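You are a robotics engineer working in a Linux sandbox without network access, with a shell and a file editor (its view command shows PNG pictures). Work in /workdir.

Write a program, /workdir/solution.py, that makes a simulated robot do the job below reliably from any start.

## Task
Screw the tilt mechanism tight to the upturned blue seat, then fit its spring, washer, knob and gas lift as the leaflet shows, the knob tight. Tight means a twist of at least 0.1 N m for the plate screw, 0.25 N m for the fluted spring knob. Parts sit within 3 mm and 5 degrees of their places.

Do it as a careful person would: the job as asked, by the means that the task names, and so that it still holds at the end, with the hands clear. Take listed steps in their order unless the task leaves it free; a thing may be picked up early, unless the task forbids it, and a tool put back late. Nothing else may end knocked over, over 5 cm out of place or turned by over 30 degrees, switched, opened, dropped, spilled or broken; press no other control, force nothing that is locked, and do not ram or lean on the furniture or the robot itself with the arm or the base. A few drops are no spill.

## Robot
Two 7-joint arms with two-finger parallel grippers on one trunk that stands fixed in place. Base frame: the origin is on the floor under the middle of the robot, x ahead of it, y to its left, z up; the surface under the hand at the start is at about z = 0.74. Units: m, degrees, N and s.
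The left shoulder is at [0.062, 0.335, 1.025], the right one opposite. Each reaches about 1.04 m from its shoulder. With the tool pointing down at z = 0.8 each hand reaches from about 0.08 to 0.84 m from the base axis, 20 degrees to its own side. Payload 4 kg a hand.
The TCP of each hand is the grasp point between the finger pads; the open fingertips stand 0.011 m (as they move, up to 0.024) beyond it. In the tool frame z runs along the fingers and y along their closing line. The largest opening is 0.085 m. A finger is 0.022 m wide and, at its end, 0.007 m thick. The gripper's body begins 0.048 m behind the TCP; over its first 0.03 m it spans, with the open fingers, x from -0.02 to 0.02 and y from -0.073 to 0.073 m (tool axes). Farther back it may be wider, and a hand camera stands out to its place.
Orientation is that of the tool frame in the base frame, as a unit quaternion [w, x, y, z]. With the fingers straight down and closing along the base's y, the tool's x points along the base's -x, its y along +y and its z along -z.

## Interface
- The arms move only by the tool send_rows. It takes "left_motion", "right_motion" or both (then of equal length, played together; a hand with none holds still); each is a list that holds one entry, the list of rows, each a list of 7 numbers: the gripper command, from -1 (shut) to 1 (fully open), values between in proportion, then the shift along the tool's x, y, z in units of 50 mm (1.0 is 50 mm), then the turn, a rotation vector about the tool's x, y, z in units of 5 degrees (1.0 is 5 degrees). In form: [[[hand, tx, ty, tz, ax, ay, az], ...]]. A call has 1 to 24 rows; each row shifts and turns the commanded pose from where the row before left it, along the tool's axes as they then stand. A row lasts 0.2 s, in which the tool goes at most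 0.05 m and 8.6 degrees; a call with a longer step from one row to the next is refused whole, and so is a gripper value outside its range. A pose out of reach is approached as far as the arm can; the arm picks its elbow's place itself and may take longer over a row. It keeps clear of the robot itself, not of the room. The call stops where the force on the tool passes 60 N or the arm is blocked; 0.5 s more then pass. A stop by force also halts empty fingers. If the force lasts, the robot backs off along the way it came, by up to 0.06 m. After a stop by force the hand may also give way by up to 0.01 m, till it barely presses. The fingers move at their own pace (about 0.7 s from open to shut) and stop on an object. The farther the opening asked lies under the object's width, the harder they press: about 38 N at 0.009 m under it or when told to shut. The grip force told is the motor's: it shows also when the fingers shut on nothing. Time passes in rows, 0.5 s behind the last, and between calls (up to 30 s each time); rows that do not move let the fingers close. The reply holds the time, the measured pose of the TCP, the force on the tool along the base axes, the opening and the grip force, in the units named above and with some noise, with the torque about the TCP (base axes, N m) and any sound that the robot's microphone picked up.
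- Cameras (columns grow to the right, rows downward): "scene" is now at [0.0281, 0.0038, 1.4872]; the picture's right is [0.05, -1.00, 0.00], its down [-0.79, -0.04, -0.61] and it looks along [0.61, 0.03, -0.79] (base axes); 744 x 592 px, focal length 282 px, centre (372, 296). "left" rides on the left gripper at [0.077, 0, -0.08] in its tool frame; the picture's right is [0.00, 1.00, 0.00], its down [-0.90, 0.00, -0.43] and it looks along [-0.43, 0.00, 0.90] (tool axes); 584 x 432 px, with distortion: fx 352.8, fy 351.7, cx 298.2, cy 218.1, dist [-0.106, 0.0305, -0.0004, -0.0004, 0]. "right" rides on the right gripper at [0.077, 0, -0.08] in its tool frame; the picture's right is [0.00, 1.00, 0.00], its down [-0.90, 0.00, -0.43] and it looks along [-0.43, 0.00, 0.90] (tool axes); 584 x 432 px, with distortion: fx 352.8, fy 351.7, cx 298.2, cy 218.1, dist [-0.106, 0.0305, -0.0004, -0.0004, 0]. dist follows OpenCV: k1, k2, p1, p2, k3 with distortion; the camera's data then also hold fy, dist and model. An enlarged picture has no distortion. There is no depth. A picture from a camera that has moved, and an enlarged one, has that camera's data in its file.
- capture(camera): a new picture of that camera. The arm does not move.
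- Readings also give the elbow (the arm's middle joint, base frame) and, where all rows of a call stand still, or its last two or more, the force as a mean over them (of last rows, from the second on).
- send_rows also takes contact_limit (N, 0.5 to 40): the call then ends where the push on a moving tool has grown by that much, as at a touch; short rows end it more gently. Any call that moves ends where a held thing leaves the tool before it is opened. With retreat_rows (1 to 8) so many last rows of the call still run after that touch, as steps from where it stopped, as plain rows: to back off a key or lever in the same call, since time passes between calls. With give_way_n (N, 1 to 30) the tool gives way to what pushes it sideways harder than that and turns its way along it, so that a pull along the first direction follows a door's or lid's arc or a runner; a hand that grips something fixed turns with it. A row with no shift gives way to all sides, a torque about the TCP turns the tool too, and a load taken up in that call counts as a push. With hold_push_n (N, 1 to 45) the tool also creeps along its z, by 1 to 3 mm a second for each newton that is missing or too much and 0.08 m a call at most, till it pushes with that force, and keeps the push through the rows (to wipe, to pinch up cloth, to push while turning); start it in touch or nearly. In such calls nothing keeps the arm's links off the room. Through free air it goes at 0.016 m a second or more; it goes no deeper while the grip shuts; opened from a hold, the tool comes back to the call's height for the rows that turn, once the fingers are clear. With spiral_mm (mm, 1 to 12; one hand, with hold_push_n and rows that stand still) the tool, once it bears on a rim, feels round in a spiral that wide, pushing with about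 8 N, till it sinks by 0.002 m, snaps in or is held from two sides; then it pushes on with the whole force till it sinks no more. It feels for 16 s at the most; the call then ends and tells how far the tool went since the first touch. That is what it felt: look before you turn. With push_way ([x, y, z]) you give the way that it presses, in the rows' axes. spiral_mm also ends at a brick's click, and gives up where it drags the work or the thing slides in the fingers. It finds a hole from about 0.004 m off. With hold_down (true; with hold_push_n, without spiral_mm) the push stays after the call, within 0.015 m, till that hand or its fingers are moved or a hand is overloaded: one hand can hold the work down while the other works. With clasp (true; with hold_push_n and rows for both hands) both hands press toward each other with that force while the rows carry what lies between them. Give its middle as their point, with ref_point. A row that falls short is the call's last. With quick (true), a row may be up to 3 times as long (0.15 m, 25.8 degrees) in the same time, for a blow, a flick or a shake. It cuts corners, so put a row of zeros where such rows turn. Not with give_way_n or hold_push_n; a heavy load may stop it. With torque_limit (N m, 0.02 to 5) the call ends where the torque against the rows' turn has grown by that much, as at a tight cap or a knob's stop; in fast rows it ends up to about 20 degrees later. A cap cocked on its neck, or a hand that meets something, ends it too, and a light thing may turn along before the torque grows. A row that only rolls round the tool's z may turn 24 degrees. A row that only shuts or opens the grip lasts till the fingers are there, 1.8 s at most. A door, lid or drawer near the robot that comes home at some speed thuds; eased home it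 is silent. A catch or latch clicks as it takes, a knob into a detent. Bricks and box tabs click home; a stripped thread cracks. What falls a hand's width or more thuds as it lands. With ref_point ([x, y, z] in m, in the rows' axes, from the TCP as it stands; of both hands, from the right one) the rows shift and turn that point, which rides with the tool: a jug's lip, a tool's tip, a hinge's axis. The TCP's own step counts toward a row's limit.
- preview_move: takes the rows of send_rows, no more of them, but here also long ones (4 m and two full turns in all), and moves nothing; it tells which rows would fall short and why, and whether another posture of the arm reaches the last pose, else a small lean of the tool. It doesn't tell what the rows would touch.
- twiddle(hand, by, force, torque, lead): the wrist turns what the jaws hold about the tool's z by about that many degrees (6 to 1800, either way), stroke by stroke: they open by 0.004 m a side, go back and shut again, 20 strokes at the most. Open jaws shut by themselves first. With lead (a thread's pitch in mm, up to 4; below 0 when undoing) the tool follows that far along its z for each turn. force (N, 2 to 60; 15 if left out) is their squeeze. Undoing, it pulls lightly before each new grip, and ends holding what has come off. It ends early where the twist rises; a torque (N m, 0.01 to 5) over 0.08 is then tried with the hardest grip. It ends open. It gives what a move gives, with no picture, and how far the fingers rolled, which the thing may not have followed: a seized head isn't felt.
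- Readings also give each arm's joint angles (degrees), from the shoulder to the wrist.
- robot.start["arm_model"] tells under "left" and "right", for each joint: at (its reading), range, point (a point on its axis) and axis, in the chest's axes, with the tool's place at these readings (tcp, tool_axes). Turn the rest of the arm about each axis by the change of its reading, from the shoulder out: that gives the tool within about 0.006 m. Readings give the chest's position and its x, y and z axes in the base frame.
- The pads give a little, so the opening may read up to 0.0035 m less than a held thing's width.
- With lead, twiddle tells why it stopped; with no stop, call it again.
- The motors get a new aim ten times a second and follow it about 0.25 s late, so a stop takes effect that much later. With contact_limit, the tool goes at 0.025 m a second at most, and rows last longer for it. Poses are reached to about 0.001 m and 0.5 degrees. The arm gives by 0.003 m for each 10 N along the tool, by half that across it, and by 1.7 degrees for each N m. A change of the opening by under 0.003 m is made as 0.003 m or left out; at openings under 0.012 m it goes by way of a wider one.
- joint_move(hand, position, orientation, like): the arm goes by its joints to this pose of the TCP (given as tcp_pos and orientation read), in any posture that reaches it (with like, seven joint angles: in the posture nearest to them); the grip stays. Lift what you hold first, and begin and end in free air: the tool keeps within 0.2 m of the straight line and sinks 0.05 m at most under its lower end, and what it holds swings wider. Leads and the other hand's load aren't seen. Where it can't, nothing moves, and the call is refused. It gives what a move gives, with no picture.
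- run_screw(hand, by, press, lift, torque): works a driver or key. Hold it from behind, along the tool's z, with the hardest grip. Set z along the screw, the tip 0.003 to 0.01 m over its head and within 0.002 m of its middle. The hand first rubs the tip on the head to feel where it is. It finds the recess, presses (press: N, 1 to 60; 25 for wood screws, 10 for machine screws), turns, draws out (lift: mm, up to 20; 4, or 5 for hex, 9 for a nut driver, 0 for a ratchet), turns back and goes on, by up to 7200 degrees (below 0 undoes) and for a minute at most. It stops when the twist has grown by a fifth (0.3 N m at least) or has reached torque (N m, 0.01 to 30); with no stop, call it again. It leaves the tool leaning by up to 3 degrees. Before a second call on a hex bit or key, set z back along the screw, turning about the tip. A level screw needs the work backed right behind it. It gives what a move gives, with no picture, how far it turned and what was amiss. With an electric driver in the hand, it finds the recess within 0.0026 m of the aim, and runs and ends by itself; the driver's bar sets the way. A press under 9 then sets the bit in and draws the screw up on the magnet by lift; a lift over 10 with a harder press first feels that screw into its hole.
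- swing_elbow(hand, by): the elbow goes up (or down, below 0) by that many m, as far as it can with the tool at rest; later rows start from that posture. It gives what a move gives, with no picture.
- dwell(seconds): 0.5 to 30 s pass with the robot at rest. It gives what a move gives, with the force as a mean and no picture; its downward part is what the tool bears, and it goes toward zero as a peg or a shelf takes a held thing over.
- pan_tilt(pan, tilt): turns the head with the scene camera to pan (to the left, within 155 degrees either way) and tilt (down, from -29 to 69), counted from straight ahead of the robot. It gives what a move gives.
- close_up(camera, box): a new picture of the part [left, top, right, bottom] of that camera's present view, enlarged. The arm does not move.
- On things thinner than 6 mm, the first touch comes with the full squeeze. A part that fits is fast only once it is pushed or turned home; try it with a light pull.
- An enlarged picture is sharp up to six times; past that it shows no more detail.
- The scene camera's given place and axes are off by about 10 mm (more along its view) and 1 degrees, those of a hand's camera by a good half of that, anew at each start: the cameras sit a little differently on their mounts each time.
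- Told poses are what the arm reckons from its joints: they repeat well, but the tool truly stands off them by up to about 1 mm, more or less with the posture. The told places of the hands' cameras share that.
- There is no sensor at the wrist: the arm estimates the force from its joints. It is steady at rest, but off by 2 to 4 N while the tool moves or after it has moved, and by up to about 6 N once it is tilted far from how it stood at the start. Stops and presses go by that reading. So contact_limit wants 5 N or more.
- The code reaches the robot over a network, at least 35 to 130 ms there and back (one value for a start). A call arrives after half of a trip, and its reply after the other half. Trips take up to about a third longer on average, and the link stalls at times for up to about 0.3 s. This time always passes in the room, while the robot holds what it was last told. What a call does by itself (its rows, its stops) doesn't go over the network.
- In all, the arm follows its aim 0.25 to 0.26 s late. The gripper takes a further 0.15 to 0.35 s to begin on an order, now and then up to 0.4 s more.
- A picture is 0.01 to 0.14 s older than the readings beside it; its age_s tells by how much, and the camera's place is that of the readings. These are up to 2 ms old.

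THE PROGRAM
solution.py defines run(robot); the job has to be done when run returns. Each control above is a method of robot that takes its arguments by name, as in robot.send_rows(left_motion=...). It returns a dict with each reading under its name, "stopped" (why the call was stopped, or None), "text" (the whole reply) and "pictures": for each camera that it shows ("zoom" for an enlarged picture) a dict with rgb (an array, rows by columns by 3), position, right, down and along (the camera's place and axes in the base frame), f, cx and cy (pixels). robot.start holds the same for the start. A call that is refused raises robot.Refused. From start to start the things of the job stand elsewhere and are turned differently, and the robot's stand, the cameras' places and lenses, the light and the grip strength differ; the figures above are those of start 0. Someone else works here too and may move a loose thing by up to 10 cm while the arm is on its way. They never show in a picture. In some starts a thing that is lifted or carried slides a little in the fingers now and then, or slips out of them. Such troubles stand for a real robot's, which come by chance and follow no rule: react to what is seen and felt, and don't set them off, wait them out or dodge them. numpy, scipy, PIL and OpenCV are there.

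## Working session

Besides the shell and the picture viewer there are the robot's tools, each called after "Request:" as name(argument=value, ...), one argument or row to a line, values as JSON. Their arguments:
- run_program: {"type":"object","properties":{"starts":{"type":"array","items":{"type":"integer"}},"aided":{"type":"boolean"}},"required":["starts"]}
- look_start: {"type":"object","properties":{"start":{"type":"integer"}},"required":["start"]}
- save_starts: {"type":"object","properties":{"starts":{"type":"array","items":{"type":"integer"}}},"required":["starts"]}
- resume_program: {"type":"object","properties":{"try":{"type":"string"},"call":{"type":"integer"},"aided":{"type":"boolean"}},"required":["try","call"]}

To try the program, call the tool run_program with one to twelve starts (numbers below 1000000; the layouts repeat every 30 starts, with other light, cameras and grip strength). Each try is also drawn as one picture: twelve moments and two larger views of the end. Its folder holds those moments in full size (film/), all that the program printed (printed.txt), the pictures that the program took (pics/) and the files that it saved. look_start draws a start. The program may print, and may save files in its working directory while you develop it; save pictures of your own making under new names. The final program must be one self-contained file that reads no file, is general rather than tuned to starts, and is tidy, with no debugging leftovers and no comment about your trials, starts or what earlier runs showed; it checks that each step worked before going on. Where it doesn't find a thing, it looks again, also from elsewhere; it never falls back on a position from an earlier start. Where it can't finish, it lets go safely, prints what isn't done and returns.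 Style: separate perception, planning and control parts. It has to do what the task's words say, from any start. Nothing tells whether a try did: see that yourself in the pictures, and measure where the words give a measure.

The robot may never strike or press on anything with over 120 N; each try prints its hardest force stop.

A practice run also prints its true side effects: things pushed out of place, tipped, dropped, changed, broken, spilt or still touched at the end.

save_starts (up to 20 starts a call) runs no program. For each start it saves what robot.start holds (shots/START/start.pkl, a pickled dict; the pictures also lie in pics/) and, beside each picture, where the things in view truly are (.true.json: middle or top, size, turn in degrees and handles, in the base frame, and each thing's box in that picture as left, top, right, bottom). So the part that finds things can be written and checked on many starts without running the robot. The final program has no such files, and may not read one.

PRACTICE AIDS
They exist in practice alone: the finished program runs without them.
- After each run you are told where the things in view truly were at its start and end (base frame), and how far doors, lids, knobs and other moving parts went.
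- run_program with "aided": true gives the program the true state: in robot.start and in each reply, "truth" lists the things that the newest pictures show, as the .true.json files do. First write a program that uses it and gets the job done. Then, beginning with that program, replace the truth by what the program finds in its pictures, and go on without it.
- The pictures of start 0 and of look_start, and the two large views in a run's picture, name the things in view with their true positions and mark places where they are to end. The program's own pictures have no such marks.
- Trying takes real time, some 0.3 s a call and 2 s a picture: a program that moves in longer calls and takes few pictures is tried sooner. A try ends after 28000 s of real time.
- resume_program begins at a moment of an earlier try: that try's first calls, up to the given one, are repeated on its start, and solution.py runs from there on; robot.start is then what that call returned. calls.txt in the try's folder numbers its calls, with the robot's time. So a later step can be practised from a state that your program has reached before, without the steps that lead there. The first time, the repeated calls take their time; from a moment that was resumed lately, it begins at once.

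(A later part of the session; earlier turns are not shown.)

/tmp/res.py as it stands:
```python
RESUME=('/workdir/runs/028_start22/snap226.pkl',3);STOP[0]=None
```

```bash
cd /workdir; cat src/a1_geometry.py src/a2_shapes.py; cat dev/hook.py dev/res.sh dev/o.sh
```

```text
"""Assembles the tilt mechanism, its screws, spring, washer, knob and gas lift on a seat."""
import collections
import copy
import functools
import itertools

import cv2
import numpy as np
from scipy import ndimage
from scipy.optimize import least_squares
from scipy.spatial.transform import Rotation

# ======================================================================================
# Geometry
# ======================================================================================

MM = 0.001
X, Y, UP = np.eye(3)


class Failure(Exception):
    """A step of the job did not work."""


def norm(v):
    return np.sqrt(np.einsum("...i,...i->...", v, v))


def unit(v):
    return np.asarray(v, float) / norm(v)[..., None]


def spin(vector):
    return cv2.Rodrigues(np.array(vector, float))[0]


def turn(axis, degrees):
    return spin(unit(axis) * np.radians(degrees))


def rotvec(matrix):
    if np.ndim(matrix) == 2 and 1e-7 < 3 - np.trace(matrix) < 3.9:
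        return cv2.Rodrigues(np.array(matrix, float))[0].ravel()
    return Rotation.from_matrix(matrix).as_rotvec()


def heading(degrees):
    return np.array([np.cos(np.radians(degrees)), np.sin(np.radians(degrees)), 0.0])


def bearing(v):
    return float(np.degrees(np.arctan2(v[1], v[0])))


def angle(a, b):
    return float(np.degrees(np.arccos(np.clip(unit(a) @ unit(b), -1, 1))))


def wrap(degrees, period=360.0):
    return (degrees + period / 2) % period - period / 2


def swing(a, b):
    """The smallest rotation that takes direction a to direction b."""
    axis = np.cross(unit(a), unit(b))
    if norm(axis) < 1e-9:
        return np.eye(3) if np.dot(a, b) > 0 else turn(across(a)[0], 180)
    return turn(axis, angle(a, b))


def across(axis):
    """Two unit vectors square to the axis and to each other."""
    axis = unit(axis)
    u = unit(np.cross(axis, X if abs(axis[0]) < 0.8 else Y))
    return u, np.cross(axis, u)


def level(point, z):
    return np.array([point[0], point[1], z])


def tool_axes(yaw, pitch):
    """Fingers down, then swung by pitch toward the heading yaw; the camera trails them."""
    return turn(UP, yaw) @ np.diag([-1.0, 1.0, -1.0]) @ turn(Y, -pitch)


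class Pose:
    """A rigid placement: position p and axes R (as columns)."""

    def __init__(self, p=(0, 0, 0), R=None):
        self.p = np.array(p, float)
        self.R = np.eye(3) if R is None else np.array(R, float)

    def __matmul__(self, other):
        return Pose(self.p + self.R @ other.p, self.R @ other.R)

    def __call__(self, points):
        return np.asarray(points, float) @ self.R.T + self.p

    def inverse(self):
        return Pose(-self.R.T @ self.p, self.R.T)

    def shifted(self, offset):
        return Pose(self.p + offset, self.R)

    def turned(self, rotation, about):
        return Pose(about + rotation @ (self.p - about), rotation @ self.R)

    def nudged(self, six):
        """This pose after a small shift and turn, both in its own axes."""
        return self @ Pose(six[:3], spin(six[3:6]))

    def gap(self, other):
        """Distance (m) and angle (degrees) to another pose."""
        return norm(other.p - self.p), np.degrees(norm(rotvec(self.R.T @ other.R)))

    def toward(self, other, share):
        return Pose(self.p + share * (other.p - self.p),
                    self.R @ spin(share * rotvec(self.R.T @ other.R)))

    @property
    def axis(self):
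        return self.R[:, 2]

    @property
    def yaw(self):
        return bearing(self.R[:, 0])

    @property
    def tilt(self):
        return angle(self.axis, UP)

    def levelled(self):
        return Pose(self.p, swing(self.axis, UP) @ self.R)


# A shape is an array with a row for each of its solids: middle, axes, half sizes and the
# radius of the upright edges. Solids are entered in mm.

def block(x0, x1, y0, y1, z0, z1, rounding=0.0):
    low, high = np.array([[x0, y0, z0], [x1, y1, z1]]) * MM
    return np.r_[(low + high) / 2, np.eye(3).ravel(), np.abs(high - low) / 2, rounding * MM][None]


def drum(radius, z0, z1, x=0.0, y=0.0):
    return block(x - radius, x + radius, y - radius, y + radius, z0, z1, radius)


def joined(*shapes):
    return np.vstack([np.zeros((0, 16)), *shapes])


def moved(shape, pose):
    axes = pose.R @ shape[:, 3:12].reshape(-1, 3, 3)
    return np.hstack([pose(shape[:, :3]), axes.reshape(-1, 9), shape[:, 12:]])


def grown(shape, margin):
    return shape + np.r_[np.zeros(12), np.full(4, margin)]


def distance(shape, points):
    """From each point to the nearest solid; below zero inside one."""
    flat = np.asarray(points, np.float32).reshape(-1, 3)
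    nearest = np.full(len(flat), np.inf, np.float32)
    shape = shape.astype(np.float32)
    axes, rounding = shape[:, 3:12].reshape(-1, 3, 3).transpose(2, 0, 1), shape[:, 15:]
    for first in range(0, len(flat) if len(shape) else 0, 2000):
        chunk = flat[first:first + 2000].T
        x, y, z = (np.abs(way @ chunk - (way * shape[:, :3]).sum(1)[:, None]) - half[:, None]
                   for way, half in zip(axes, shape[:, 12:15].T))
        x, y = x + rounding, y + rounding
        side = (np.sqrt(np.maximum(x, 0) ** 2 + np.maximum(y, 0) ** 2)
                + np.minimum(np.maximum(x, y), 0) - rounding)
        nearest[first:first + 2000] = (np.sqrt(np.maximum(side, 0) ** 2 + np.maximum(z, 0) ** 2)
                                       + np.minimum(np.maximum(side, z), 0)).min(0)
    return nearest.reshape(np.shape(points)[:-1])


def skin(shape, spacing):
    """Points on the faces and edges of the solids, at most spacing apart."""
    parts = []
    for row in shape:
        half, rounding = row[12:15], row[15]
        ticks = [np.linspace(-h, h, int(2 * h / spacing) + 2) for h in half]
        grid = np.array(list(itertools.product(*ticks)))
        grid = grid[(np.abs(grid) > half - 1e-9).any(1)]
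        core = np.clip(grid[:, :2], rounding - half[:2], half[:2] - rounding)
        beyond = grid[:, :2] - core
        grid[:, :2] = core + beyond * np.minimum(rounding / (norm(beyond) + 1e-12), 1)[:, None]
        parts.append(Pose(row[:3], row[3:12].reshape(3, 3))(grid))
    return np.vstack(parts)


def rims(solid):
    """Points round the top and the foot of a solid, enough to span it."""
    half, rounding = solid[12:15], solid[15]
    ways = np.array([heading(a) for a in np.arange(11.25, 360, 22.5)])
    rim = np.sign(ways) * (half - rounding) + rounding * ways
    return Pose(solid[:3], solid[3:12].reshape(3, 3))(np.vstack([rim + half[2] * UP, rim - half[2] * UP]))


def hidden(shape, points, eye):
    """Whether the shape stands between the eye and each point."""
    steps = np.r_[np.geomspace(0.004, 0.12, 10), np.linspace(0.14, 0.95, 24)][:, None, None]
    return distance(shape, points + steps * (eye - points)).min(0) < -0.15 * MM


def height_at(shape, points):
    """The top of the highest level solid over or under each point."""
    top = np.zeros(np.shape(points)[:-1])
    for row in shape:
        over = distance(row[None], points * [1, 1, 0] + row[2] * UP) <= 0
        top = np.maximum(top, over * (row[2] + row[14]))
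    return top


def grid(centre, half_x, half_y, pitch):
    """Places in a level rectangle, by rows and columns."""
    xs, ys = (np.arange(-round(h / pitch), round(h / pitch) + 1) * pitch for h in (half_x, half_y))
    return centre + xs[:, None, None] * X + ys[None, :, None] * Y



# ======================================================================================
# The hand and the things, as shapes
# ======================================================================================

TABLE = 0.74
WIDEST, PAD_LENGTH = 0.085, 0.0375
MOUNT = Pose([0.077, 0, -0.079], spin(rotvec([[0, -0.903, -0.43], [1, 0, 0], [0, -0.43, 0.903]])))


def pad_rear(opening):
    """Where the pads begin along the tool's z; they swing forward as the jaws shut."""
    return np.interp(opening, [0.0, 0.012, 0.027, 0.042, 0.057, 0.072, 0.085],
                     [-0.0130, -0.0131, -0.0138, -0.0152, -0.0176, -0.0215, -0.0265])


def finger_shapes(opening):
    """The pads, and the links behind them, in the tool frame."""
    gap, rear = opening / 2 / MM, pad_rear(opening) / MM
    wide = 45 + 28 * opening / WIDEST
    pads = [block(-11, 11, s * gap, s * (gap + 6.6), rear, rear + 37.5) for s in (1, -1)]
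    links = [solid for s in (1, -1) for solid in (
        block(-8, 8, s * (gap + 5), s * (gap + 11), rear, rear + 20),
        block(-14, 14, s * (gap + 1), s * (gap + 22), rear - 22, rear),
        block(-20, 20, s * gap * 0.6, s * wide, -85, -40))]
    return joined(*pads), joined(*links, block(-20, 20, -30, 30, -95, -48))


HAND_BODY = joined(drum(38, -175, -90), drum(48, -370, -175), block(-55, -30, -20, 20, -122, -80),
                   block(37, 98, -15, 15, -118, -80), block(37, 85, -46, 46, -175, -140))

# ---------------- dev hook ----------------
import pickle,time,traceback,sys,os,builtins
np.set_printoptions(precision=4,suppress=True,linewidth=200);cv2.setNumThreads(1)
TRACE=open('trace.txt','w');OUT=open('out.txt','w');NV=[0];LINK=[None];JOB=[None];TR={}
def P(*a): builtins.print('%d'%getattr(LINK[0],'n',0),*a,file=OUT,flush=True)
def print(*a):
    P('##',*a,'t=%d'%LINK[0].readings['time_s'])
    if str(a[0]).startswith('Done'): snap(a[0])
    else:
        builtins.print(*a);MIS[0]+=1
        if MIS[0]>=MIS[1]: JOB[0].stand_clear=lambda:None;raise SystemExit_()
class SystemExit_(Exception): pass
MIS=[0,7]
def mm(v): return '['+' '.join('%.1f'%x for x in np.ravel(v)*1000)+']'
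def extra(o):
    return [l[:160] for l in o['text'].split('\n') if l.strip() and not l.startswith(('time_s','left_','right_','chest','head pan','left joints','right joints'))]
_call=Link.call
def call(s,control,**k):
    LINK[0]=s;s.n=getattr(s,'n',0)+1
    try: o=_call(s,control,**k)
    except Failure as e: P('  refused',str(e)[:200]);raise
    if 'left_tcp_pos' in o:
        h=k.get('hand') or ('left' if 'left_motion' in k else 'right')
        builtins.print(s.n,'%.1f'%o['time_s'],control,h[0],len(k.get(h+'_motion',[[]])[0]),{a:b for a,b in k.items() if not a.endswith('motion') and a not in('like','orientation','position','hand','push_way')} or '',mm(o[h+'_tcp_pos']),'F',o[h+'_contact_force'],'T',o[h+'_wrist_torque'],'op',mm(o[h+'_opening']),str(o['stopped'] or '')[:40],file=TRACE,flush=True)
    if o.get('truth'):
        s.truth=o['truth']
    if control=='preview_move':
        if 'would fall short' in str(o): P('  preview',str(o['text'])[:150].replace('\n',' '))
    elif control not in('close_up','capture'):
        e=[x for x in extra(o) if 'heard' in x or 'stop' not in x.lower()[:12]]
        if control=='joint_move': P('  joint_move',k['hand'])
        if (o['stopped'] and not 'contact_limit' in k) or any('heard' in x for x in e) or (o['stopped'] and 'left the' in o['stopped']): P('  ',control,str(o['stopped'])[:150],[x for x in e if 'heard' in x])
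    return o
Link.call=call
NAMES={'seat':'blue task seat','tilt mechanism':'small tilt mechanism','parts board':'knob board','electric driver':'electric cross screwdriver','gas lift':'short gas lift','screw':'plate screw','spring':'tilt spring','washer':'spring washer','knob':'fluted spring knob'}
def true(name): return [t for t in getattr(LINK[0],'truth',None) or [] if t['name']==NAMES.get(name,name)]
def vs(kind,pose):
    c=pose(kind.middle+(0.04*X if kind is MECHANISM else 0));T=true(kind.name)
    if not T: return 'no truth'
    t=min(T,key=lambda t:norm(c-t['centre']));return 'err %s tilt %.0f/%s'%(mm(c-t['centre']),pose.tilt,t.get('tilt'))
def keep(view,tag,**k):
    NV[0]+=1;s=LINK[0];view.name=NV[0]
    pickle.dump(dict(png=cv2.imencode('.png',view.rgb.astype(np.uint8))[1],f=view.f,cx=view.centre[0]+.5,cy=view.centre[1]+.5,p=view.pose.p,R=view.pose.R,tag=tag,n=s.n,truth=getattr(s,'truth',None),
      readings={a:b for a,b in s.readings.items() if a not in('pictures','truth','text','arm_model')},**k),open(f'v{NV[0]:03d}.pkl','wb'))
    return view
_look=Arm.look
def look(s,point=None,half=0.05):
    f=sys._getframe(1)
    while f.f_code.co_name in('_shoot','<listcomp>','survey','wrapped'): f=f.f_back
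    return keep(_look(s,point,half),s.side[0]+' '+f.f_code.co_name,mount=(s.mount.p,s.mount.R),point=point)
Arm.look=look
def spy(owner,name,after=None,before=None):
    f=owner[name] if isinstance(owner,dict) else getattr(owner,name)
    def wrapped(*a,**k):
        if before: before(*a,**k)
        r=f(*a,**k)
        if after: after(r,*a,**k)
        return r
    if isinstance(owner,dict): owner[name]=wrapped
    else: setattr(owner,name,wrapped)
G=globals();FITS=[]
def vn(views): return 'v%d-%d'%(views[0].name,views[-1].name)
def fit(views,outline,pose,guess=None):
    for v in views: FITS.append((v.name,placed(outline(pose.inverse()(v.eye)),pose)[:,:3].astype(np.float32),guess and (guess.p,guess.R),(pose.p,pose.R)))
    pickle.dump(FITS,open('fits.pkl','wb'))
def pitch_of(t): return round(np.degrees(np.arcsin(-t.R[2,0])))
spy(G,'find_mount',lambda r,*a:P('mount',mm(r[0].p-MOUNT.p),'%.2f'%r[1]))
spy(G,'find_level',lambda r,V,k,g,h,y,o=None,**kw:(fit(V,o or k.outline,r[0],g),P('level',k.name,vn(V),mm(r[0].p),'%.1f'%r[0].yaw,'q %.2f'%r[1],vs(k,r[0]))))
spy(G,'find_round',lambda r,V,k,m,*a:(fit(V,k.outline,r[0],Pose(m)),P('round',k.name,vn(V),mm(r[0](k.middle)),'from',mm(m-r[0](k.middle)),'q %.2f'%r[1],vs(k,r[0]))))
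spy(G,'find_near',lambda r,V,o,p,*a:P(' near: no views') if not V else (fit(V,o,r[0],p),P(' near',sys._getframe(2).f_code.co_name,vn(V),mm(r[0].p-p.p),'q %.2f'%r[1])))
spy(G,'find_held',lambda r,v,k,p,pv:(fit([v],k.outline,r[0],p),P(' held',k.name,vn([v]),'foot',mm(r[0].p-p.p),'turn %.1f'%angle(r[0].axis,p.axis),'q %.2f'%r[1],vs(k,r[0]))))
spy(G,'plan_fitting',lambda r,*a:P('plan',r[0].side,r[0].thing.kind.name,mm(r[0].thing.middle),'final' if r[1] else 'rest','cost %.1f'%r[0].cost,pitch_of(r[0].take),pitch_of(r[0].leave),'w',mm(r[0].grip.width)))
spy(Worker,'take',lambda r,s,t,g,tool:P(' took',t.kind.name,'op',mm(s.arm.opening),'off',mm(s.arm.pose.p-tool.p),'F',s.arm.force))
spy(Worker,'lower',lambda r,s,z,*a:P('  lower to',mm(z),'foot',mm(s.foot),'F',s.arm.force))
spy(Worker,'insert',lambda r,s,m,d,e,h,*a:P('  insert',r,'taps',TAPS.pop('n',0),TAPS.pop('z',''),'foot-mouth',mm(s.foot-m)),lambda s,m,*a:TAPS.update(n=0,z='',m=m,w=s))
TAPS={}
spy(Arm,'feel',lambda r,s,o,l=6,v=0:TAPS.update(n=TAPS['n']+1,z=TAPS['z']+' %.1f'%((TAPS['w'].foot-TAPS['m'])[2]*1000)) if 'n' in TAPS and v==0.004 else 0)
spy(Job,'measure',lambda r,s,t,*o:P('measure',t.kind.name,'v%d'%NV[0],mm(t.pose.p),'%.2f'%t.pose.yaw,vs(t.kind,t.pose)))
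spy(Job,'screw_height',lambda r,s,V,i:P('screw',i,r and mm(r)))
spy(G,'find_flat',lambda r,V,g,o,f=None:(fit(V,o,r[0],g),P(' flat',vn(V),mm(r[0].p-g.p),'%.2f'%(r[0].yaw-g.yaw),'q %.2f'%r[1])))
spy(Job,'proud',lambda r,s,t,f:P('inspect',t.kind.name,mm(r),vs(t.kind,t.pose)))
spy(Worker,'drive',lambda r,s,h:P('  drive',r,'seat',[(t['centre'],t['yaw']) for t in true('seat')]))
spy(Worker,'wind',lambda r,s,*a:P('  wind',r))
spy(Job,'__init__',lambda r,s,robot:(JOB.__setitem__(0,s),LINK.__setitem__(0,s.link)))
def snap(tag):
    j=JOB[0];K={k.name:k for k in G.values() if isinstance(k,Kind)};I=j.world.things.index
    pickle.dump(dict(n=j.link.n,things=[(t.kind.name,t.pose.p,t.pose.R,t.sure,t.fitted,t.moves) for t in j.world.things],fixtures=j.world.fixtures,screws={i:I(t) for i,t in j.screws.items()},
        arms={s:(w.arm.mount.p,w.arm.mount.R,w.parked,w.arm.asked) for s,w in j.workers.items()},left=LEFT[0]),open('snap%d.pkl'%j.link.n,'wb'))
LEFT=[None];RESUME=None
_steps=Job.steps
def steps(j):
    S=_steps(j)
    if RESUME:
        d=pickle.load(open(RESUME[0],'rb'));K={k.name:k for k in G.values() if isinstance(k,Kind)}
        for n,p,R,a,b,c in d['things']: t=j.world.add(K[n],Pose(p,R));t.sure,t.fitted,t.moves=a,b or (n=='tilt mechanism' and RESUME[1]>1),c
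        j.seat,j.mechanism,j.lift,j.board,j.driver=j.world.things[:5];j.world.fixtures=d['fixtures'];j.screws={i:j.world.things[k] for i,k in d['screws'].items()}
        for s,(p,R,pk,ask) in d['arms'].items(): w=j.workers[s];w.arm.mount=Pose(p,R);w.parked=pk;w.arm.asked=ask
        S=S[RESUME[1]:];j.link.n=d['n']
    return S[:STOP[0]]
STOP=[None];Job.steps=steps
_run=run
def run(robot):
    try: _run(robot)
    except SystemExit_: pass
    except Exception: P(traceback.format_exc());raise
#!/bin/bash
# usage: res.sh RUNDIRGLOB CALL STEP [STOP]
cd /workdir; f=$(ls -d /workdir/runs/$1*/snap$2.pkl)
echo "RESUME=('$f',$3);STOP[0]=${4:-None}" > /tmp/res.py; ./build.sh dev/hook.py /tmp/res.py
#!/bin/bash
cat /workdir/runs/$1*/out.txt | sed -E "s/stopped in row [0-9]* \((right|left) hand\): the force on the tool changed by as much as was asked[^\"]*/TOUCH/g; s/'size': \[[^]]*\], //g; s/'name': //g; s/'foot_top_z'/ft/g" | cut -c1-${2:-260}
```

```bash
cd /workdir; ls runs | tail -12; dev/o.sh 033_start20 170 | awk '/Done: putting/{f=1} f' | head -220
```

```text
029_start22
030_start22
031_start22
032_start22
033_start0
033_start13
033_start20
033_start22
033_start25
033_start28
033_start3
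033_start9
115 ## Done: putting the mechanism on the seat. t=137
132 round knob v22-24 [632.8 -361.3 770.4] from [-7.3 -5.1 0.3] q 0.65 err [-0.2 -0.3 -0.6] tilt 0/0
140 round spring v25-27 [567.9 -301.1 769.5] from [-2.3 0.7 8.3] q 0.78 err [-0.1 -0.1 -0.5] tilt 0/0
149 round washer v28-30 [568.1 -421.4 761.9] from [0.5 -5.1 -0.7] q 0.84 err [0.1 -0.4 -0.1] tilt 0/0
158 round screw v31-33 [514.2 -474.7 751.8] from [-2.6 -2.7 -6.8] q 0.56 err [0.2 -0.7 -0.2] tilt 180/180
166 round screw v34-36 [526.0 -320.4 753.0] from [-2.4 -4.0 0.5] q 0.50 err [1.0 -0.4 0.0] tilt 81/81
176 round screw v37-39 [602.8 -474.4 752.5] from [-1.2 -0.0 -7.5] q 0.56 err [0.8 -0.4 0.5] tilt 180/180
184 round screw v40-42 [645.3 -451.9 752.4] from [-7.7 -1.6 1.1] q 0.48 err [0.3 -0.9 -0.6] tilt 81/81
184 ## Done: finding the small parts. t=195
184 plan right screw [645.3 -451.9 752.4] final cost 2.9 -46 35 w [11.0]
189   joint_move right
193  near pick v43-43 [0.2 -0.3 -0.8] q 0.58
199  took screw op [10.9] off [0.1 0.6 -0.1] F [-2.  -0.3  3.2]
209  near find_hole v44-45 [1.3 -0.5 -0.0] q 0.65
210  held screw v46-46 foot [-0.7 0.8 0.5] turn 3.9 q 0.55 err [0.9 0.5 0.2] tilt 4/3
216   lower to [790.4] foot [575.7 -125.2 790.1] F [-1.3 -0.7 -1. ]
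216   insert True taps 1  -8.8 foot-mouth [-0.2 0.3 -8.8]
225  near screw_height v47-48 [1.6 -0.1 -0.4] q 0.77
225 screw 3 [-12.4]
225 plan right screw [602.8 -474.4 752.5] rest cost 1.4 -45 10 w [6.0]
232  near pick v49-49 [0.4 1.3 -0.8] q 0.61
239  took screw op [4.3] off [-0.1 0.1 -0.2] F [-0.6  2.1  3.9]
250   lower to [755.6] foot [552.7 -543.8 757.5] F [-1.7  0.1  3.8]
261 round screw v50-52 [549.7 -542.6 743.3] from [-2.3 7.0 2.2] q 0.46 err [0.7 -0.6 -0.7] tilt 81/81
261 plan right screw [549.7 -542.6 743.3] final cost 3.1 -54 27 w [11.0]
268  near pick v53-53 [0.2 0.1 -0.5] q 0.51
273  took screw op [10.5] off [0.1 0.4 -0.0] F [-0.5  1.6  3.8]
279   joint_move right
285  near find_hole v54-55 [1.0 0.5 0.0] q 0.68
286  held screw v56-56 foot [0.6 0.6 -0.2] turn 2.4 q 0.58 err [1.2 0.7 -0.0] tilt 3/0
291   lower to [789.7] foot [698.7 50.5 790.4] F [-1.2  1.2  1. ]
291   insert True taps 1  -7.8 foot-mouth [0.5 0.4 -7.8]
298   joint_move right
304  near screw_height v57-58 [0.6 0.7 -0.1] q 0.75
304 screw 0 [-12.1]
304 plan right screw [514.2 -474.7 751.8] rest cost 1.4 -45 10 w [6.0]
311  near pick v59-59 [0.5 1.6 -0.4] q 0.58
318  took screw op [4.3] off [0.0 -0.0 0.4] F [-0.8  1.2  5.1]
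327   lower to [755.6] foot [538.3 -513.9 757.1] F [-1.9  0.7  3.8]
339 round screw v60-62 [535.9 -511.1 743.1] from [-3.3 5.3 2.4] q 0.45 err [-0.1 -0.1 -0.9] tilt 81/82
339 plan right screw [535.9 -511.1 743.1] final cost 2.9 -46 35 w [11.0]
346  near pick v63-63 [2.1 2.1 -1.0] q 0.42
353  took screw op [10.5] off [0.4 0.7 -0.2] F [-2.   2.1  5.8]
359   refused joint_move was refused: it found no way there; nothing moved
359 ## Mishap: joint_move was refused: it found no way there; nothing moved. t=411
361   joint_move right
369   lower to [737.9] foot [544.2 -519.8 741.4] F [ 0.   2.1 11.2]
380 round screw v64-66 [536.9 -510.8 743.7] from [0.5 0.6 1.8] q 0.43 err [0.9 0.2 -0.3] tilt 81/82
380 plan right screw [536.9 -510.8 743.7] final cost 3.2 46 -35 w [11.0]
388  near pick v67-67 [-0.9 0.9 0.2] q 0.50
393  took screw op [10.5] off [0.2 0.3 -0.2] F [-0.9  1.6  4.8]
402  near find_hole v68-69 [1.5 -0.3 0.0] q 0.74
403  held screw v70-70 foot [-3.0 -1.4 -3.0] turn 8.7 q 0.51 err [0.1 -0.7 -2.2] tilt 9/2
409   insert False taps 1  -4.4 foot-mouth [0.3 0.2 11.9]
415  near find_hole v71-72 [1.7 -0.3 0.0] q 0.72
416  held screw v73-73 foot [0.3 -0.2 0.4] turn 0.6 q 0.55 err [0.2 -0.9 -2.2] tilt 8/2
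421   lower to [789.9] foot [720.1 -125.7 790.1] F [-1.5  0.1  0.6]
421   insert True taps 1  -8.3 foot-mouth [-0.1 0.1 -8.3]
430  near screw_height v74-75 [1.6 -0.1 0.0] q 0.80
430 screw 1 [-12.0]
430 plan right screw [526.0 -320.4 753.0] rest cost 4.1 0 0 w [24.5]
437  near pick v76-76 [-0.4 0.7 -0.0] q 0.55
442  took screw op [24.8] off [-0.3 -0.1 -0.1] F [-0.4  1.2  0.1]
452   lower to [740.7] foot [603.7 -501.2 741.8] F [-0.9  0.6  4.4]
463 round screw v77-79 [592.7 -504.5 743.8] from [-0.4 -0.2 1.7] q 0.44 err [0.7 -0.5 -0.2] tilt 81/81
463 plan right screw [592.7 -504.5 743.8] final cost 3.0 -46 35 w [11.0]
470  near pick v80-80 [0.0 -0.9 -0.8] q 0.55
475  took screw op [10.5] off [0.9 0.0 -0.1] F [-1.2  1.4  1.9]
481   joint_move right
487  near find_hole v81-82 [0.5 -0.8 0.0] q 0.56
488  held screw v83-83 foot [-0.4 0.9 1.3] turn 2.2 q 0.54 err [-0.9 0.1 0.3] tilt 2/2
495   insert False taps 1  -2.5 foot-mouth [0.2 -0.5 12.0]
501  near find_hole v84-85 [0.8 -0.8 0.0] q 0.55
502  held screw v86-86 foot [-0.6 0.3 0.3] turn 0.2 q 0.53 err [-1.7 1.0 1.0] tilt 2/2
510   lower to [789.2] foot [598.0 49.4 790.4] F [-1.5  3.3  7.7]
510   insert True taps 1  -6.3 foot-mouth [0.1 0.3 -7.3]
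520  near screw_height v87-88 [0.6 0.6 -0.3] q 0.78
520 screw 2 [-12.3]
527 level electric driver v89-90 [755.0 -330.1 746.0] 1.5 q 0.67 err [1.0 -0.1 -42.5] tilt 0/0
532  near take_standing v91-91 [-1.2 -0.3 0.5] q 0.71
539  took electric driver op [44.0] off [-0.5 -0.2 0.3] F [-2.   1.1  0.1]
548  near screw_height v92-93 [-0.1 0.6 1.3] q 0.77
548 screw 0 [-10.7]
549  held electric driver v94-94 foot [2.1 1.3 0.6] turn 1.3 q 0.65 err [-1.9 0.5 -40.9] tilt 1/0
567   drive False seat [([0.648, -0.037, 0.767], -90.0)]
573  near screw_height v95-96 [1.6 0.6 -5.1] q 0.73
573 screw 0 [-17.1]
574  held electric driver v97-97 foot [1.0 -0.9 0.2] turn 0.6 q 0.58 err [-3.6 -0.0 -40.8] tilt 2/0
587    send_rows None ['heard: click']
588   drive False seat [([0.648, -0.037, 0.767], -90.0)]
595  near screw_height v98-99 [1.4 0.6 -5.1] q 0.69
595 screw 0 [-17.1]
596  held electric driver v100-100 foot [2.1 0.2 0.7] turn 1.1 q 0.64 err [-3.9 -0.6 -39.9] tilt 3/1
605    send_rows None ['heard: click']
607   drive True seat [([0.648, -0.037, 0.767], -90.0)]
613  near screw_height v101-102 [0.3 0.5 -4.1] q 0.73
613 screw 0 [-16.1]
621  near screw_height v103-104 [1.2 0.2 1.2] q 0.76
621 screw 3 [-10.8]
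622  held electric driver v105-105 foot [-4.3 -0.6 -0.6] turn 1.9 q 0.61 err [-4.4 0.3 -39.9] tilt 1/1
634    send_rows None ['heard: click']
636   drive True seat [([0.648, -0.037, 0.767], -90.0)]
642  near screw_height v106-107 [1.8 0.3 -4.4] q 0.74
642 screw 3 [-16.4]
650  near screw_height v108-109 [2.5 0.6 -0.1] q 0.78
650 screw 1 [-12.1]
651  held electric driver v110-110 foot [0.0 0.0 -0.0] turn 0.2 q 0.61 err [-3.8 -0.1 -40.3] tilt 1/1
668    send_rows None ['heard: click']
670   drive True seat [([0.648, -0.037, 0.767], -90.0)]
682  flat v111-112 [-2.4 -0.2 0.0] 0.18 q 0.84
693  near screw_height v113-114 [1.6 -0.0 -4.5] q 0.75
693 screw 1 [-16.5]
700  near screw_height v115-116 [0.6 -0.1 0.9] q 0.74
700 screw 2 [-11.1]
701  held electric driver v117-117 foot [-0.3 0.1 -0.1] turn 0.3 q 0.65 err [-4.5 0.2 -41.2] tilt 0/1
715   drive False seat [([0.648, -0.037, 0.767], -90.0)]
722  near screw_height v118-119 [0.2 0.1 -1.1] q 0.72
722 screw 2 [-13.1]
723  held electric driver v120-120 foot [0.2 -0.2 -0.1] turn 0.1 q 0.64 err [-4.4 0.0 -41.3] tilt 0/1
736   drive False seat [([0.648, -0.037, 0.767], -90.0)]
742  near screw_height v121-122 [2.5 -0.2 -6.1] q 0.73
742 screw 2 [-18.1]
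743  held electric driver v123-123 foot [0.5 0.5 -0.1] turn 0.3 q 0.62 err [-3.1 -0.3 -40.9] tilt 1/0
755   drive False seat [([0.648, -0.037, 0.767], -90.0)]
765  flat v124-125 [-3.2 -0.6 0.0] -0.55 q 0.63
776  near screw_height v126-127 [0.2 -0.2 -3.8] q 0.70
776 screw 2 [-15.8]
777  held electric driver v128-128 foot [-0.4 -0.4 0.1] turn 0.3 q 0.62 err [-3.8 -0.1 -40.6] tilt 0/1
782    send_rows None ['heard: click']
784   drive True seat [([0.648, -0.037, 0.767], -90.0)]
790  near screw_height v129-130 [1.6 -0.1 -5.2] q 0.70
790 screw 2 [-17.2]
793   joint_move right
796  held electric driver v131-131 foot [0.1 -0.1 -0.1] turn 0.1 q 0.68 err [-2.5 -0.7 -40.7] tilt 1/1
803   lower to [743.7] foot [754.4 -330.4 748.1] F [-1.7  0.6  1.5]
803   insert True taps 2  -7.9 -62.7 foot-mouth [1.0 0.6 -62.7]
805 ## Done: screwing the mechanism tight. t=978
805 plan right spring [567.9 -301.1 769.5] final cost 0.3 0 0 w [35.0]
811  near pick v132-132 [0.7 -0.1 -0.3] q 0.68
816  took spring op [34.7] off [-0.1 0.2 0.7] F [-0.1  1.8  3.1]
825  near find_stud v133-134 [1.8 1.0 0.0] q 0.77
826  held spring v135-135 foot [0.7 0.9 -1.9] turn 1.0 q 0.62 err [0.4 1.4 -1.7] tilt 1/0
836   lower to [819.0] foot [647.5 -89.8 821.5] F [-3.1 -0.6  7.4]
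836   insert True taps 2  -9.0 -71.5 foot-mouth [-0.2 -0.2 -71.5]
846  near proud v136-137 [1.6 0.4 1.9] q 0.57
846 inspect spring [1.9] err [0.5 0.9 1.7] tilt 0/0
846 ## Done: fitting the spring. t=1026
846 plan right washer [568.1 -421.4 761.9] final cost 0.4 0 0 w [40.0]
853  near pick v138-138 [1.3 -0.7 -0.7] q 0.84
860  took washer op [38.4] off [-0.6 -0.5 0.2] F [-0.3  0.4  2.6]
869  near find_stud v139-140 [2.2 0.4 -0.2] q 0.71
870  held washer v141-141 foot [2.5 0.1 -1.0] turn 0.4 q 0.77 err [1.4 1.2 -1.5] tilt 0/0
877   lower to [860.3] foot [649.0 -90.9 863.9] F [-2.7 -0.1  6.1]
877   insert True taps 2  -7.2 -28.9 foot-mouth [0.9 -0.8 -28.9]
887  near proud v142-143 [0.6 -0.4 0.1] q 0.67
887 inspect washer [0.1] err [1.7 1.4 -0.2] tilt 0/0
887 ## Done: fitting the washer. t=1070
891   joint_move right
902  flat v144-145 [-2.4 0.4 0.0] 1.18 q 0.66
902 plan right knob [632.8 -361.3 770.4] final cost 0.3 15 15 w [54.0]
911  near pick v146-146 [0.9 0.2 0.6] q 0.61
918  took knob op [53.9] off [0.4 0.0 1.2] F [-0.2  0.6  3.9]
927  near find_stud v147-148 [1.2 -0.2 0.1] q 0.50
928  held knob v149-149 foot [0.7 1.1 -1.0] turn 0.5 q 0.60 err [0.8 0.5 -0.3] tilt 0/0
937   lower to [874.6] foot [648.1 -90.1 879.3] F [-1.4  1.1  2.7]
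937   insert True taps 2  -8.6 -13.8 foot-mouth [0.0 -0.2 -13.8]
944   joint_move right
949  near proud v150-151 [1.0 -0.4 0.8] q 0.55
949 inspect knob [0.8] err [0.8 0.8 -0.6] tilt 0/0
949 ## Done: fitting the knob. t=1154
953   joint_move right
1046    send_rows stopped in row 15 (right hand): the torque grew by the amount asked; the commanded pose is now the measured one []
1051    send_rows stopped in row 3 (right hand): the torque grew by the amount asked; the commanded pose is now the measured one []
1055   wind True
1060   joint_move right
1065  near proud v152-153 [1.7 -0.0 -0.2] q 0.58
1065 inspect knob [-0.2] err [1.5 1.2 -1.1] tilt 0/0
1065 ## Done: tightening the knob. t=1431
1076 level gas lift v154-155 [753.8 243.6 749.0] -0.0 q 0.73 err [0.8 0.6 0.5] tilt 0/0
1081  near take_standing v156-156 [-2.9 2.7 -0.4] q 0.79
1088  took gas lift op [49.3] off [0.3 -0.7 -0.3] F [-1.  -3.5  0.4]
1093   refused joint_move was refused: it found no way there; nothing moved
1093 ## Mishap: joint_move was refused: it found no way there; nothing moved. t=1466
1103   lower to [745.3] foot [751.0 245.1 748.5] F [-3.2 -3.   0.1]
1112 level gas lift v157-158 [753.5 243.2 748.5] -44.7 q 0.72 err [0.5 0.2 -0.0] tilt 0/0
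1118  near take_standing v159-159 [-1.1 0.5 -0.5] q 0.80
1123  took gas lift op [49.3] off [-0.5 0.8 0.9] F [-1.1 -3.9  0.6]
1128   refused joint_move was refused: it found no way there; nothing moved
1128 ## Mishap: joint_move was refused: it found no way there; nothing moved. t=1505
1136   lower to [745.9] foot [752.5 242.5 749.0] F [-0.6 -3.5  0.7]
1143   joint_move left
1149 level gas lift v160-161 [746.9 241.5 749.0] -59.4 q 0.57 err [-5.1 -0.5 0.5] tilt 0/0
1154  near take_standing v162-162 [5.1 1.0 -1.0] q 0.81
1160  took gas lift op [49.3] off [-0.0 -0.1 -0.6] F [-0.9 -4.1 -0.6]
1164   joint_move left
1167  near: no views
1171   refused joint_move was refused: it found no way there; nothing moved
1171 ## Mishap: joint_move was refused: it found no way there; nothing moved. t=1563
1173   refused joint_move was refused: it found no way there; nothing moved
1176   lower to [740.0] foot [650.0 125.0 793.4] F [-0.7 -3.7 -2.4]
1182   joint_move left
1189  flat v163-164 [0.9 -0.1 0.0] -0.64 q 0.83
1194   joint_move left
1199 level gas lift v165-166 [711.5 120.5 793.4] 0.0 q 0.28 err [61.5 -4.5 -1.1] tilt 0/0
1205 level gas lift v167-168 [703.8 119.9 793.4] 0.0 q 0.44 err [53.8 -5.1 -1.1] tilt 0/0
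1211 level gas lift v169-170 [651.1 124.5 793.4] 0.0 q 0.72 err [1.1 -0.5 -1.1] tilt 0/0
1218 level gas lift v171-172 [697.7 120.7 793.4] 0.0 q 0.45 err [47.7 -4.3 -1.1] tilt 0/0
1223   joint_move left
1227  near take_standing v173-173 [-4.7 5.1 -0.3] q 0.20
1227 ## Mishap: the gas lift is not where it was. t=1637
1232   joint_move left
1237 level gas lift v174-175 [650.2 125.0 793.4] 0.0 q 0.70 err [0.2 -0.0 -1.1] tilt 0/0
1242   joint_move left
1246  near take_standing v176-176 [-0.8 0.7 0.3] q 0.80
1252  took gas lift op [49.6] off [0.1 0.3 -0.5] F [-3.1 -2.2  0.4]
1256   refused joint_move was refused: it found no way there; nothing moved
1256 ## Mishap: joint_move was refused: it found no way there; nothing moved. t=1676
1266   lower to [790.3] foot [650.0 124.0 793.3] F [-2.  -2.3 -4.1]
1268 ## Gave up: joint_move was refused: it found no way there; nothing moved. Not done: fitting the gas lift. t=1692
```

```bash
cd /workdir; dev/o.sh 033_start25 150 | awk '/Done: putting/{f=1} f' | grep -v "near screw_height\|joint_move right\|joint_move left\|send_rows None" | head -150
```

```text
152 ## Done: putting the mechanism on the seat. t=172
168 round knob v27-29 [632.3 -220.4 770.7] from [8.5 0.1 -0.0] q 0.67 err [-0.7 -0.4 -0.3] tilt 0/0
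177 round spring v30-32 [567.8 -160.4 770.3] from [4.0 3.1 7.5] q 0.77 err [-0.2 -0.4 0.3] tilt 0/0
185 round washer v33-35 [567.4 -280.4 762.6] from [-1.6 -2.8 -1.4] q 0.83 err [-0.6 -0.4 0.6] tilt 2/0
193 round screw v36-38 [500.6 -151.3 761.2] from [2.1 -3.0 1.5] q 0.51 err [-0.4 0.7 0.2] tilt 6/15
201 round screw v39-41 [518.6 -327.5 744.4] from [2.2 2.3 0.6] q 0.31 err [-0.4 -0.5 0.4] tilt 81/81
209 round screw v42-44 [548.2 -219.3 753.6] from [2.5 2.1 -0.1] q 0.46 err [0.2 -0.3 0.6] tilt 81/81
217 round screw v45-47 [597.9 -335.2 743.6] from [-2.1 4.0 1.4] q 0.26 err [-1.1 -0.2 -0.4] tilt 81/81
226 round screw v48-50 [560.9 -273.7 764.5] from [-7.1 2.5 -11.0] q 0.29 err [12.9 -54.7 11.5] tilt 116/81
226 ## Done: finding the small parts. t=235
226 plan left screw [500.6 -151.3 761.2] final cost 0.4 -6 0 w [11.0]
234  near pick v51-51 [-0.2 0.6 -0.3] q 0.58
239  took screw op [10.7] off [-0.9 -0.0 -0.4] F [-0.5 -1.1  1.7]
248  near find_hole v52-53 [-0.6 -0.2 -0.0] q 0.64
249  held screw v54-54 foot [4.5 -4.5 5.4] turn 9.5 q 0.56 err [1.8 -1.2 4.9] tilt 9/11
258   insert False taps 2  4.2 4.2 foot-mouth [-0.2 0.9 12.1]
264  near find_hole v55-56 [-0.4 -0.2 -0.0] q 0.65
265  held screw v57-57 foot [-0.3 0.1 0.5] turn 1.4 q 0.64 err [1.4 -2.4 5.2] tilt 8/9
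271 ## Mishap: the left arm fell short by 3 mm. t=280
282   lower to [752.3] foot [505.5 -155.9 755.2] F [-0.3  0.   5.2]
295 round screw v58-60 [498.7 -151.9 760.5] from [4.4 -2.4 2.7] q 0.50 err [-2.3 0.1 -0.5] tilt 3/17
295 plan right screw [498.7 -151.9 760.5] final cost 0.8 3 0 w [11.0]
300  near pick v61-61 [1.0 0.2 -0.1] q 0.49
307  took screw op [10.7] off [0.1 0.3 -0.5] F [ 1.  -0.7  0.6]
316  near find_hole v62-63 [0.5 -0.6 -0.0] q 0.65
317  held screw v64-64 foot [3.6 -0.2 4.1] turn 14.5 q 0.54 err [-1.7 0.4 2.7] tilt 14/14
325   lower to [788.7] foot [575.6 15.9 788.4] F [ 1.1 -0.4  0.2]
325   insert True taps 2  3.9 -8.8 foot-mouth [-0.7 -0.1 -8.8]
336 screw 3 [-10.9]
336 plan right screw [548.2 -219.3 753.6] rest cost 0.9 -6 -6 w [11.0]
344  near pick v67-67 [0.7 0.5 -0.0] q 0.57
349  took screw op [10.5] off [0.3 0.6 -0.1] F [ 1.6 -0.1  1.1]
360   lower to [740.6] foot [542.1 -387.9 742.6] F [-1.6 -0.4  4.4]
372 round screw v68-70 [532.7 -379.9 743.8] from [0.4 -0.2 1.7] q 0.36 err [-0.3 0.1 -0.2] tilt 81/81
372 plan left screw [532.7 -379.9 743.8] final cost 3.1 -54 27 w [11.0]
381  near pick v71-71 [2.0 1.9 -0.9] q 0.41
388  took screw op [10.5] off [-0.2 0.2 0.1] F [ 1.1  1.4 -1.2]
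400  near find_hole v72-73 [0.1 -0.1 0.0] q 0.68
401  held screw v74-74 foot [-0.2 -0.4 0.1] turn 1.7 q 0.64 err [-0.1 -0.4 0.4] tilt 2/1
406   lower to [789.7] foot [698.4 191.6 790.7] F [-1.  -2.1 -0.1]
406   insert True taps 1  -7.5 foot-mouth [0.5 0.3 -7.5]
417 screw 0 [-11.2]
417 plan right screw [518.6 -327.5 744.4] rest cost 3.0 0 0 w [24.5]
425  near pick v77-77 [0.5 -0.6 0.3] q 0.53
432  took screw op [24.4] off [0.1 0.0 -0.5] F [ 1.1 -1.3  1. ]
443   lower to [740.6] foot [604.9 -365.0 741.9] F [ 0.4 -0.1  1.9]
454 round screw v78-80 [592.7 -363.7 743.9] from [0.4 -0.5 1.6] q 0.35 err [-0.3 0.3 -0.1] tilt 81/81
454 plan right screw [592.7 -363.7 743.9] final cost 3.2 40 -41 w [11.0]
462  near pick v81-81 [0.9 -0.4 0.7] q 0.53
469  took screw op [10.5] off [0.2 0.4 -0.2] F [-1.2 -1.   1.8]
480  near find_hole v82-83 [0.2 -0.9 0.0] q 0.61
481  held screw v84-84 foot [-2.4 4.8 -1.7] turn 16.3 q 0.51 err [-0.9 2.8 -2.0] tilt 16/2
490   insert False taps 1  -2.8 foot-mouth [-0.2 0.6 11.8]
501  near find_hole v85-86 [0.0 -1.4 -0.0] q 0.65
502  held screw v87-87 foot [0.1 -0.8 0.4] turn 1.9 q 0.55 err [-0.7 1.1 -1.1] tilt 15/1
536   insert False taps 7  -2.5 -2.1 -2.5 -3.8 -2.6 -2.2 -2.3 foot-mouth [0.4 -1.3 12.2]
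542  near find_hole v88-89 [-0.7 -2.1 0.0] q 0.58
543  held screw v90-90 foot [0.9 0.1 0.2] turn 2.2 q 0.56 err [0.1 2.0 -0.7] tilt 14/1
572   insert False taps 7  -2.0 -2.2 -2.3 -2.1 -2.0 -1.8 -1.7 foot-mouth [0.9 -1.8 12.1]
582  flat v91-92 [0.4 2.0 0.0] -0.09 q 0.72
592  near find_hole v93-94 [0.4 -1.3 -0.0] q 0.65
593  held screw v95-95 foot [0.5 0.4 -0.6] turn 1.6 q 0.59 err [0.1 2.3 -0.6] tilt 15/1
638   lower to [789.9] foot [720.0 18.3 792.7] F [-1.3 -0.9  3.6]
638   insert True taps 11  -2.3 -2.2 -2.4 -2.8 -2.2 -2.3 -2.0 -2.2 -2.2 -3.0 -5.7 foot-mouth [0.4 3.4 -5.7]
649 screw 1 None
649 ## Mishap: the screw does not stand in its hole. t=773
657 round screw v98-100 [724.8 21.4 801.4] from [-4.9 -3.2 1.8] q 0.45 err [0.8 -0.6 0.4] tilt 73/76
657 plan left screw [724.8 21.4 801.4] final cost 4.8 19 -53 w [11.0]
666  near pick v101-101 [-0.4 -0.1 -1.3] q 0.64
673  took screw op [10.5] off [0.3 1.2 0.5] F [0.9 1.8 3.2]
685  near find_hole v102-103 [0.2 -0.6 -0.0] q 0.53
686  held screw v104-104 foot [-1.0 -0.0 0.2] turn 2.3 q 0.61 err [-1.0 0.3 1.4] tilt 3/5
693   lower to [789.3] foot [720.2 15.1 788.5] F [-0.6 -0.8  0.8]
693   insert True taps 1  -9.3 foot-mouth [0.8 -0.4 -9.3]
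705 screw 1 [-11.6]
705 plan right screw [560.9 -273.7 764.5] rest cost 7.7 4 -48 w [24.5]
714  near pick v107-107 [-0.9 0.4 0.1] q 0.36
721 ## Mishap: the screw was missed. t=862
742 round screw v112-114 [598.9 -335.4 744.5] from [-2.6 3.3 0.5] q 0.42 err [-0.1 -0.4 0.5] tilt 81/81
742 plan right screw [598.9 -335.4 744.5] rest cost 1.2 -6 -6 w [6.0]
749  near pick v115-115 [0.2 0.4 0.1] q 0.63
756  took screw op [4.8] off [-0.2 0.2 -0.2] F [1.3 0.7 1.3]
766   lower to [740.6] foot [662.1 -387.5 742.3] F [-0.1 -0.8  4.1]
777 round screw v116-118 [651.8 -380.0 744.7] from [1.1 0.0 0.8] q 0.30 err [-1.2 0.0 0.7] tilt 81/81
777 plan right screw [651.8 -380.0 744.7] final cost 2.7 -46 35 w [11.0]
782  near pick v119-119 [2.3 1.1 -0.4] q 0.46
789  took screw op [10.5] off [-0.1 -0.9 -0.3] F [0.2 0.9 1.4]
795   refused joint_move was refused: it found no way there; nothing moved
795 ## Mishap: joint_move was refused: it found no way there; nothing moved. t=943
806   lower to [739.5] foot [660.2 -389.0 742.3] F [-0.5 -0.5  2.2]
817 round screw v120-122 [651.3 -381.5 743.5] from [-0.3 -0.1 2.0] q 0.32 err [-0.7 -0.5 -0.5] tilt 81/81
817 plan right screw [651.3 -381.5 743.5] final cost 3.4 -40 41 w [11.0]
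822  near pick v123-123 [2.4 1.5 -0.7] q 0.43
827  took screw op [10.5] off [0.7 -0.1 -0.2] F [0.7 0.1 1.8]
838  near find_hole v124-125 [0.4 -0.1 0.0] q 0.61
839  held screw v126-126 foot [-0.1 -0.2 0.1] turn 0.5 q 0.63 err [0.7 -0.2 0.7] tilt 1/0
847   lower to [789.6] foot [597.9 191.8 790.8] F [-0.2 -2.6  5.5]
847   insert True taps 1  -7.2 foot-mouth [-0.1 0.4 -7.3]
860 screw 2 [-11.1]
872 level electric driver v129-130 [763.0 -172.7 746.0] -0.2 q 0.66 err [-3.0 -0.7 -42.5] tilt 0/0
877  near take_standing v131-131 [1.6 -0.2 0.3] q 0.69
882  took electric driver op [44.3] off [-0.2 -0.4 0.4] F [ 0.  -1.3  1.3]
892 screw 0 [-11.3]
893  held electric driver v134-134 foot [0.0 0.9 0.3] turn 0.2 q 0.58 err [-1.8 -0.8 -41.2] tilt 0/1
906   drive True seat [([0.648, 0.104, 0.767], -90.0)]
914 screw 0 [-16.1]
922 screw 3 [-11.5]
923  held electric driver v139-139 foot [-1.3 -0.1 0.4] turn 0.6 q 0.66 err [-3.1 -0.6 -41.3] tilt 0/1
938   drive True seat [([0.648, 0.104, 0.767], -90.0)]
944 screw 3 [-16.0]
952 screw 1 [-11.3]
953  held electric driver v144-144 foot [0.7 -0.2 0.2] turn 0.4 q 0.59 err [-3.5 -0.6 -40.1] tilt 0/2
966   drive True seat [([0.648, 0.104, 0.767], -90.0)]
972 screw 1 [-16.3]
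978 screw 2 [-11.5]
979  held electric driver v149-149 foot [-0.6 -0.3 -0.0] turn 0.3 q 0.67 err [-4.0 -1.8 -40.6] tilt 0/2
993   drive True seat [([0.648, 0.104, 0.767], -90.0)]
999 screw 2 [-16.4]
1003  held electric driver v152-152 foot [-0.4 0.0 0.1] turn 0.2 q 0.71 err [-4.1 -0.2 -41.0] tilt 1/2
1009   lower to [743.7] foot [763.8 -173.3 747.5] F [-1.4 -0.5 -0.6]
1009   insert True taps 2  -8.1 -63.2 foot-mouth [-0.5 0.2 -63.2]
1011 ## Done: screwing the mechanism tight. t=1216
1011 plan left spring [567.8 -160.4 770.3] final cost 0.4 15 15 w [35.0]
1021  near pick v153-153 [0.5 0.3 0.9] q 0.68
1027  took spring op [33.6] off [0.1 -0.7 -0.5] F [ 0.6 -0.7  0.3]
1037  near find_stud v154-155 [0.1 -1.5 0.6] q 0.86
1038  held spring v156-156 foot [-0.4 0.7 1.8] turn 1.4 q 0.62 err [-1.0 1.4 1.6] tilt 1/0
1047   lower to [819.6] foot [646.7 50.9 825.4] F [ 0.1 -1.3  1.8]
1047   insert True taps 2  -8.8 -68.2 foot-mouth [-0.7 1.1 -68.2]
1057  near proud v157-158 [0.0 -1.3 1.6] q 0.57
1057 inspect spring [1.6] err [0.3 1.1 1.4] tilt 0/0
1057 ## Done: fitting the spring. t=1279
1057 plan right washer [567.4 -280.4 762.6] final cost 0.7 13 15 w [40.0]
1068  near pick v159-159 [3.0 -2.0 -0.4] q 0.79
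1068 ## Mishap: the washer is not where it was. t=1300
1078 round washer v160-162 [569.9 -282.3 763.0] from [-2.5 1.9 24.0] q 0.84 err [-0.1 -0.3 1.0] tilt 1/0
1078 plan right washer [569.9 -282.3 763.0] final cost 1.1 14 15 w [40.0]
1084  near pick v163-163 [0.2 0.1 -0.6] q 0.83
1091  took washer op [39.7] off [-0.0 -0.4 -0.8] F [ 2.3 -0.6  1.1]
1100  near find_stud v164-165 [0.4 -2.2 0.3] q 0.79
1101  held washer v166-166 foot [-3.5 -0.9 3.2] turn 2.5 q 0.68 err [-2.4 -1.2 3.1] tilt 3/1
1110   insert False taps 2  2.8 2.8 foot-mouth [-0.0 -0.5 11.5]
1116  near find_stud v167-168 [0.6 -2.2 0.4] q 0.83
1117  held washer v169-169 foot [1.7 0.3 -1.3] turn 0.2 q 0.74 err [-1.4 -0.8 1.3] tilt 3/1
1143   lower to [860.9] foot [646.1 49.5 866.7] F [ 1.3 -0.3  1.4]
1143   insert True taps 9  1.4 1.4 1.5 1.5 1.7 1.7 1.1 -7.7 -26.7 foot-mouth [-1.8 0.3 -26.7]
1152  near proud v170-171 [-0.8 1.0 1.1] q 0.71
1152 inspect washer [1.1] err [0.2 0.1 0.8] tilt 0/0
1152 ## Done: fitting the washer. t=1391
1162  flat v172-173 [-0.2 1.3 0.0] 0.17 q 0.92
```

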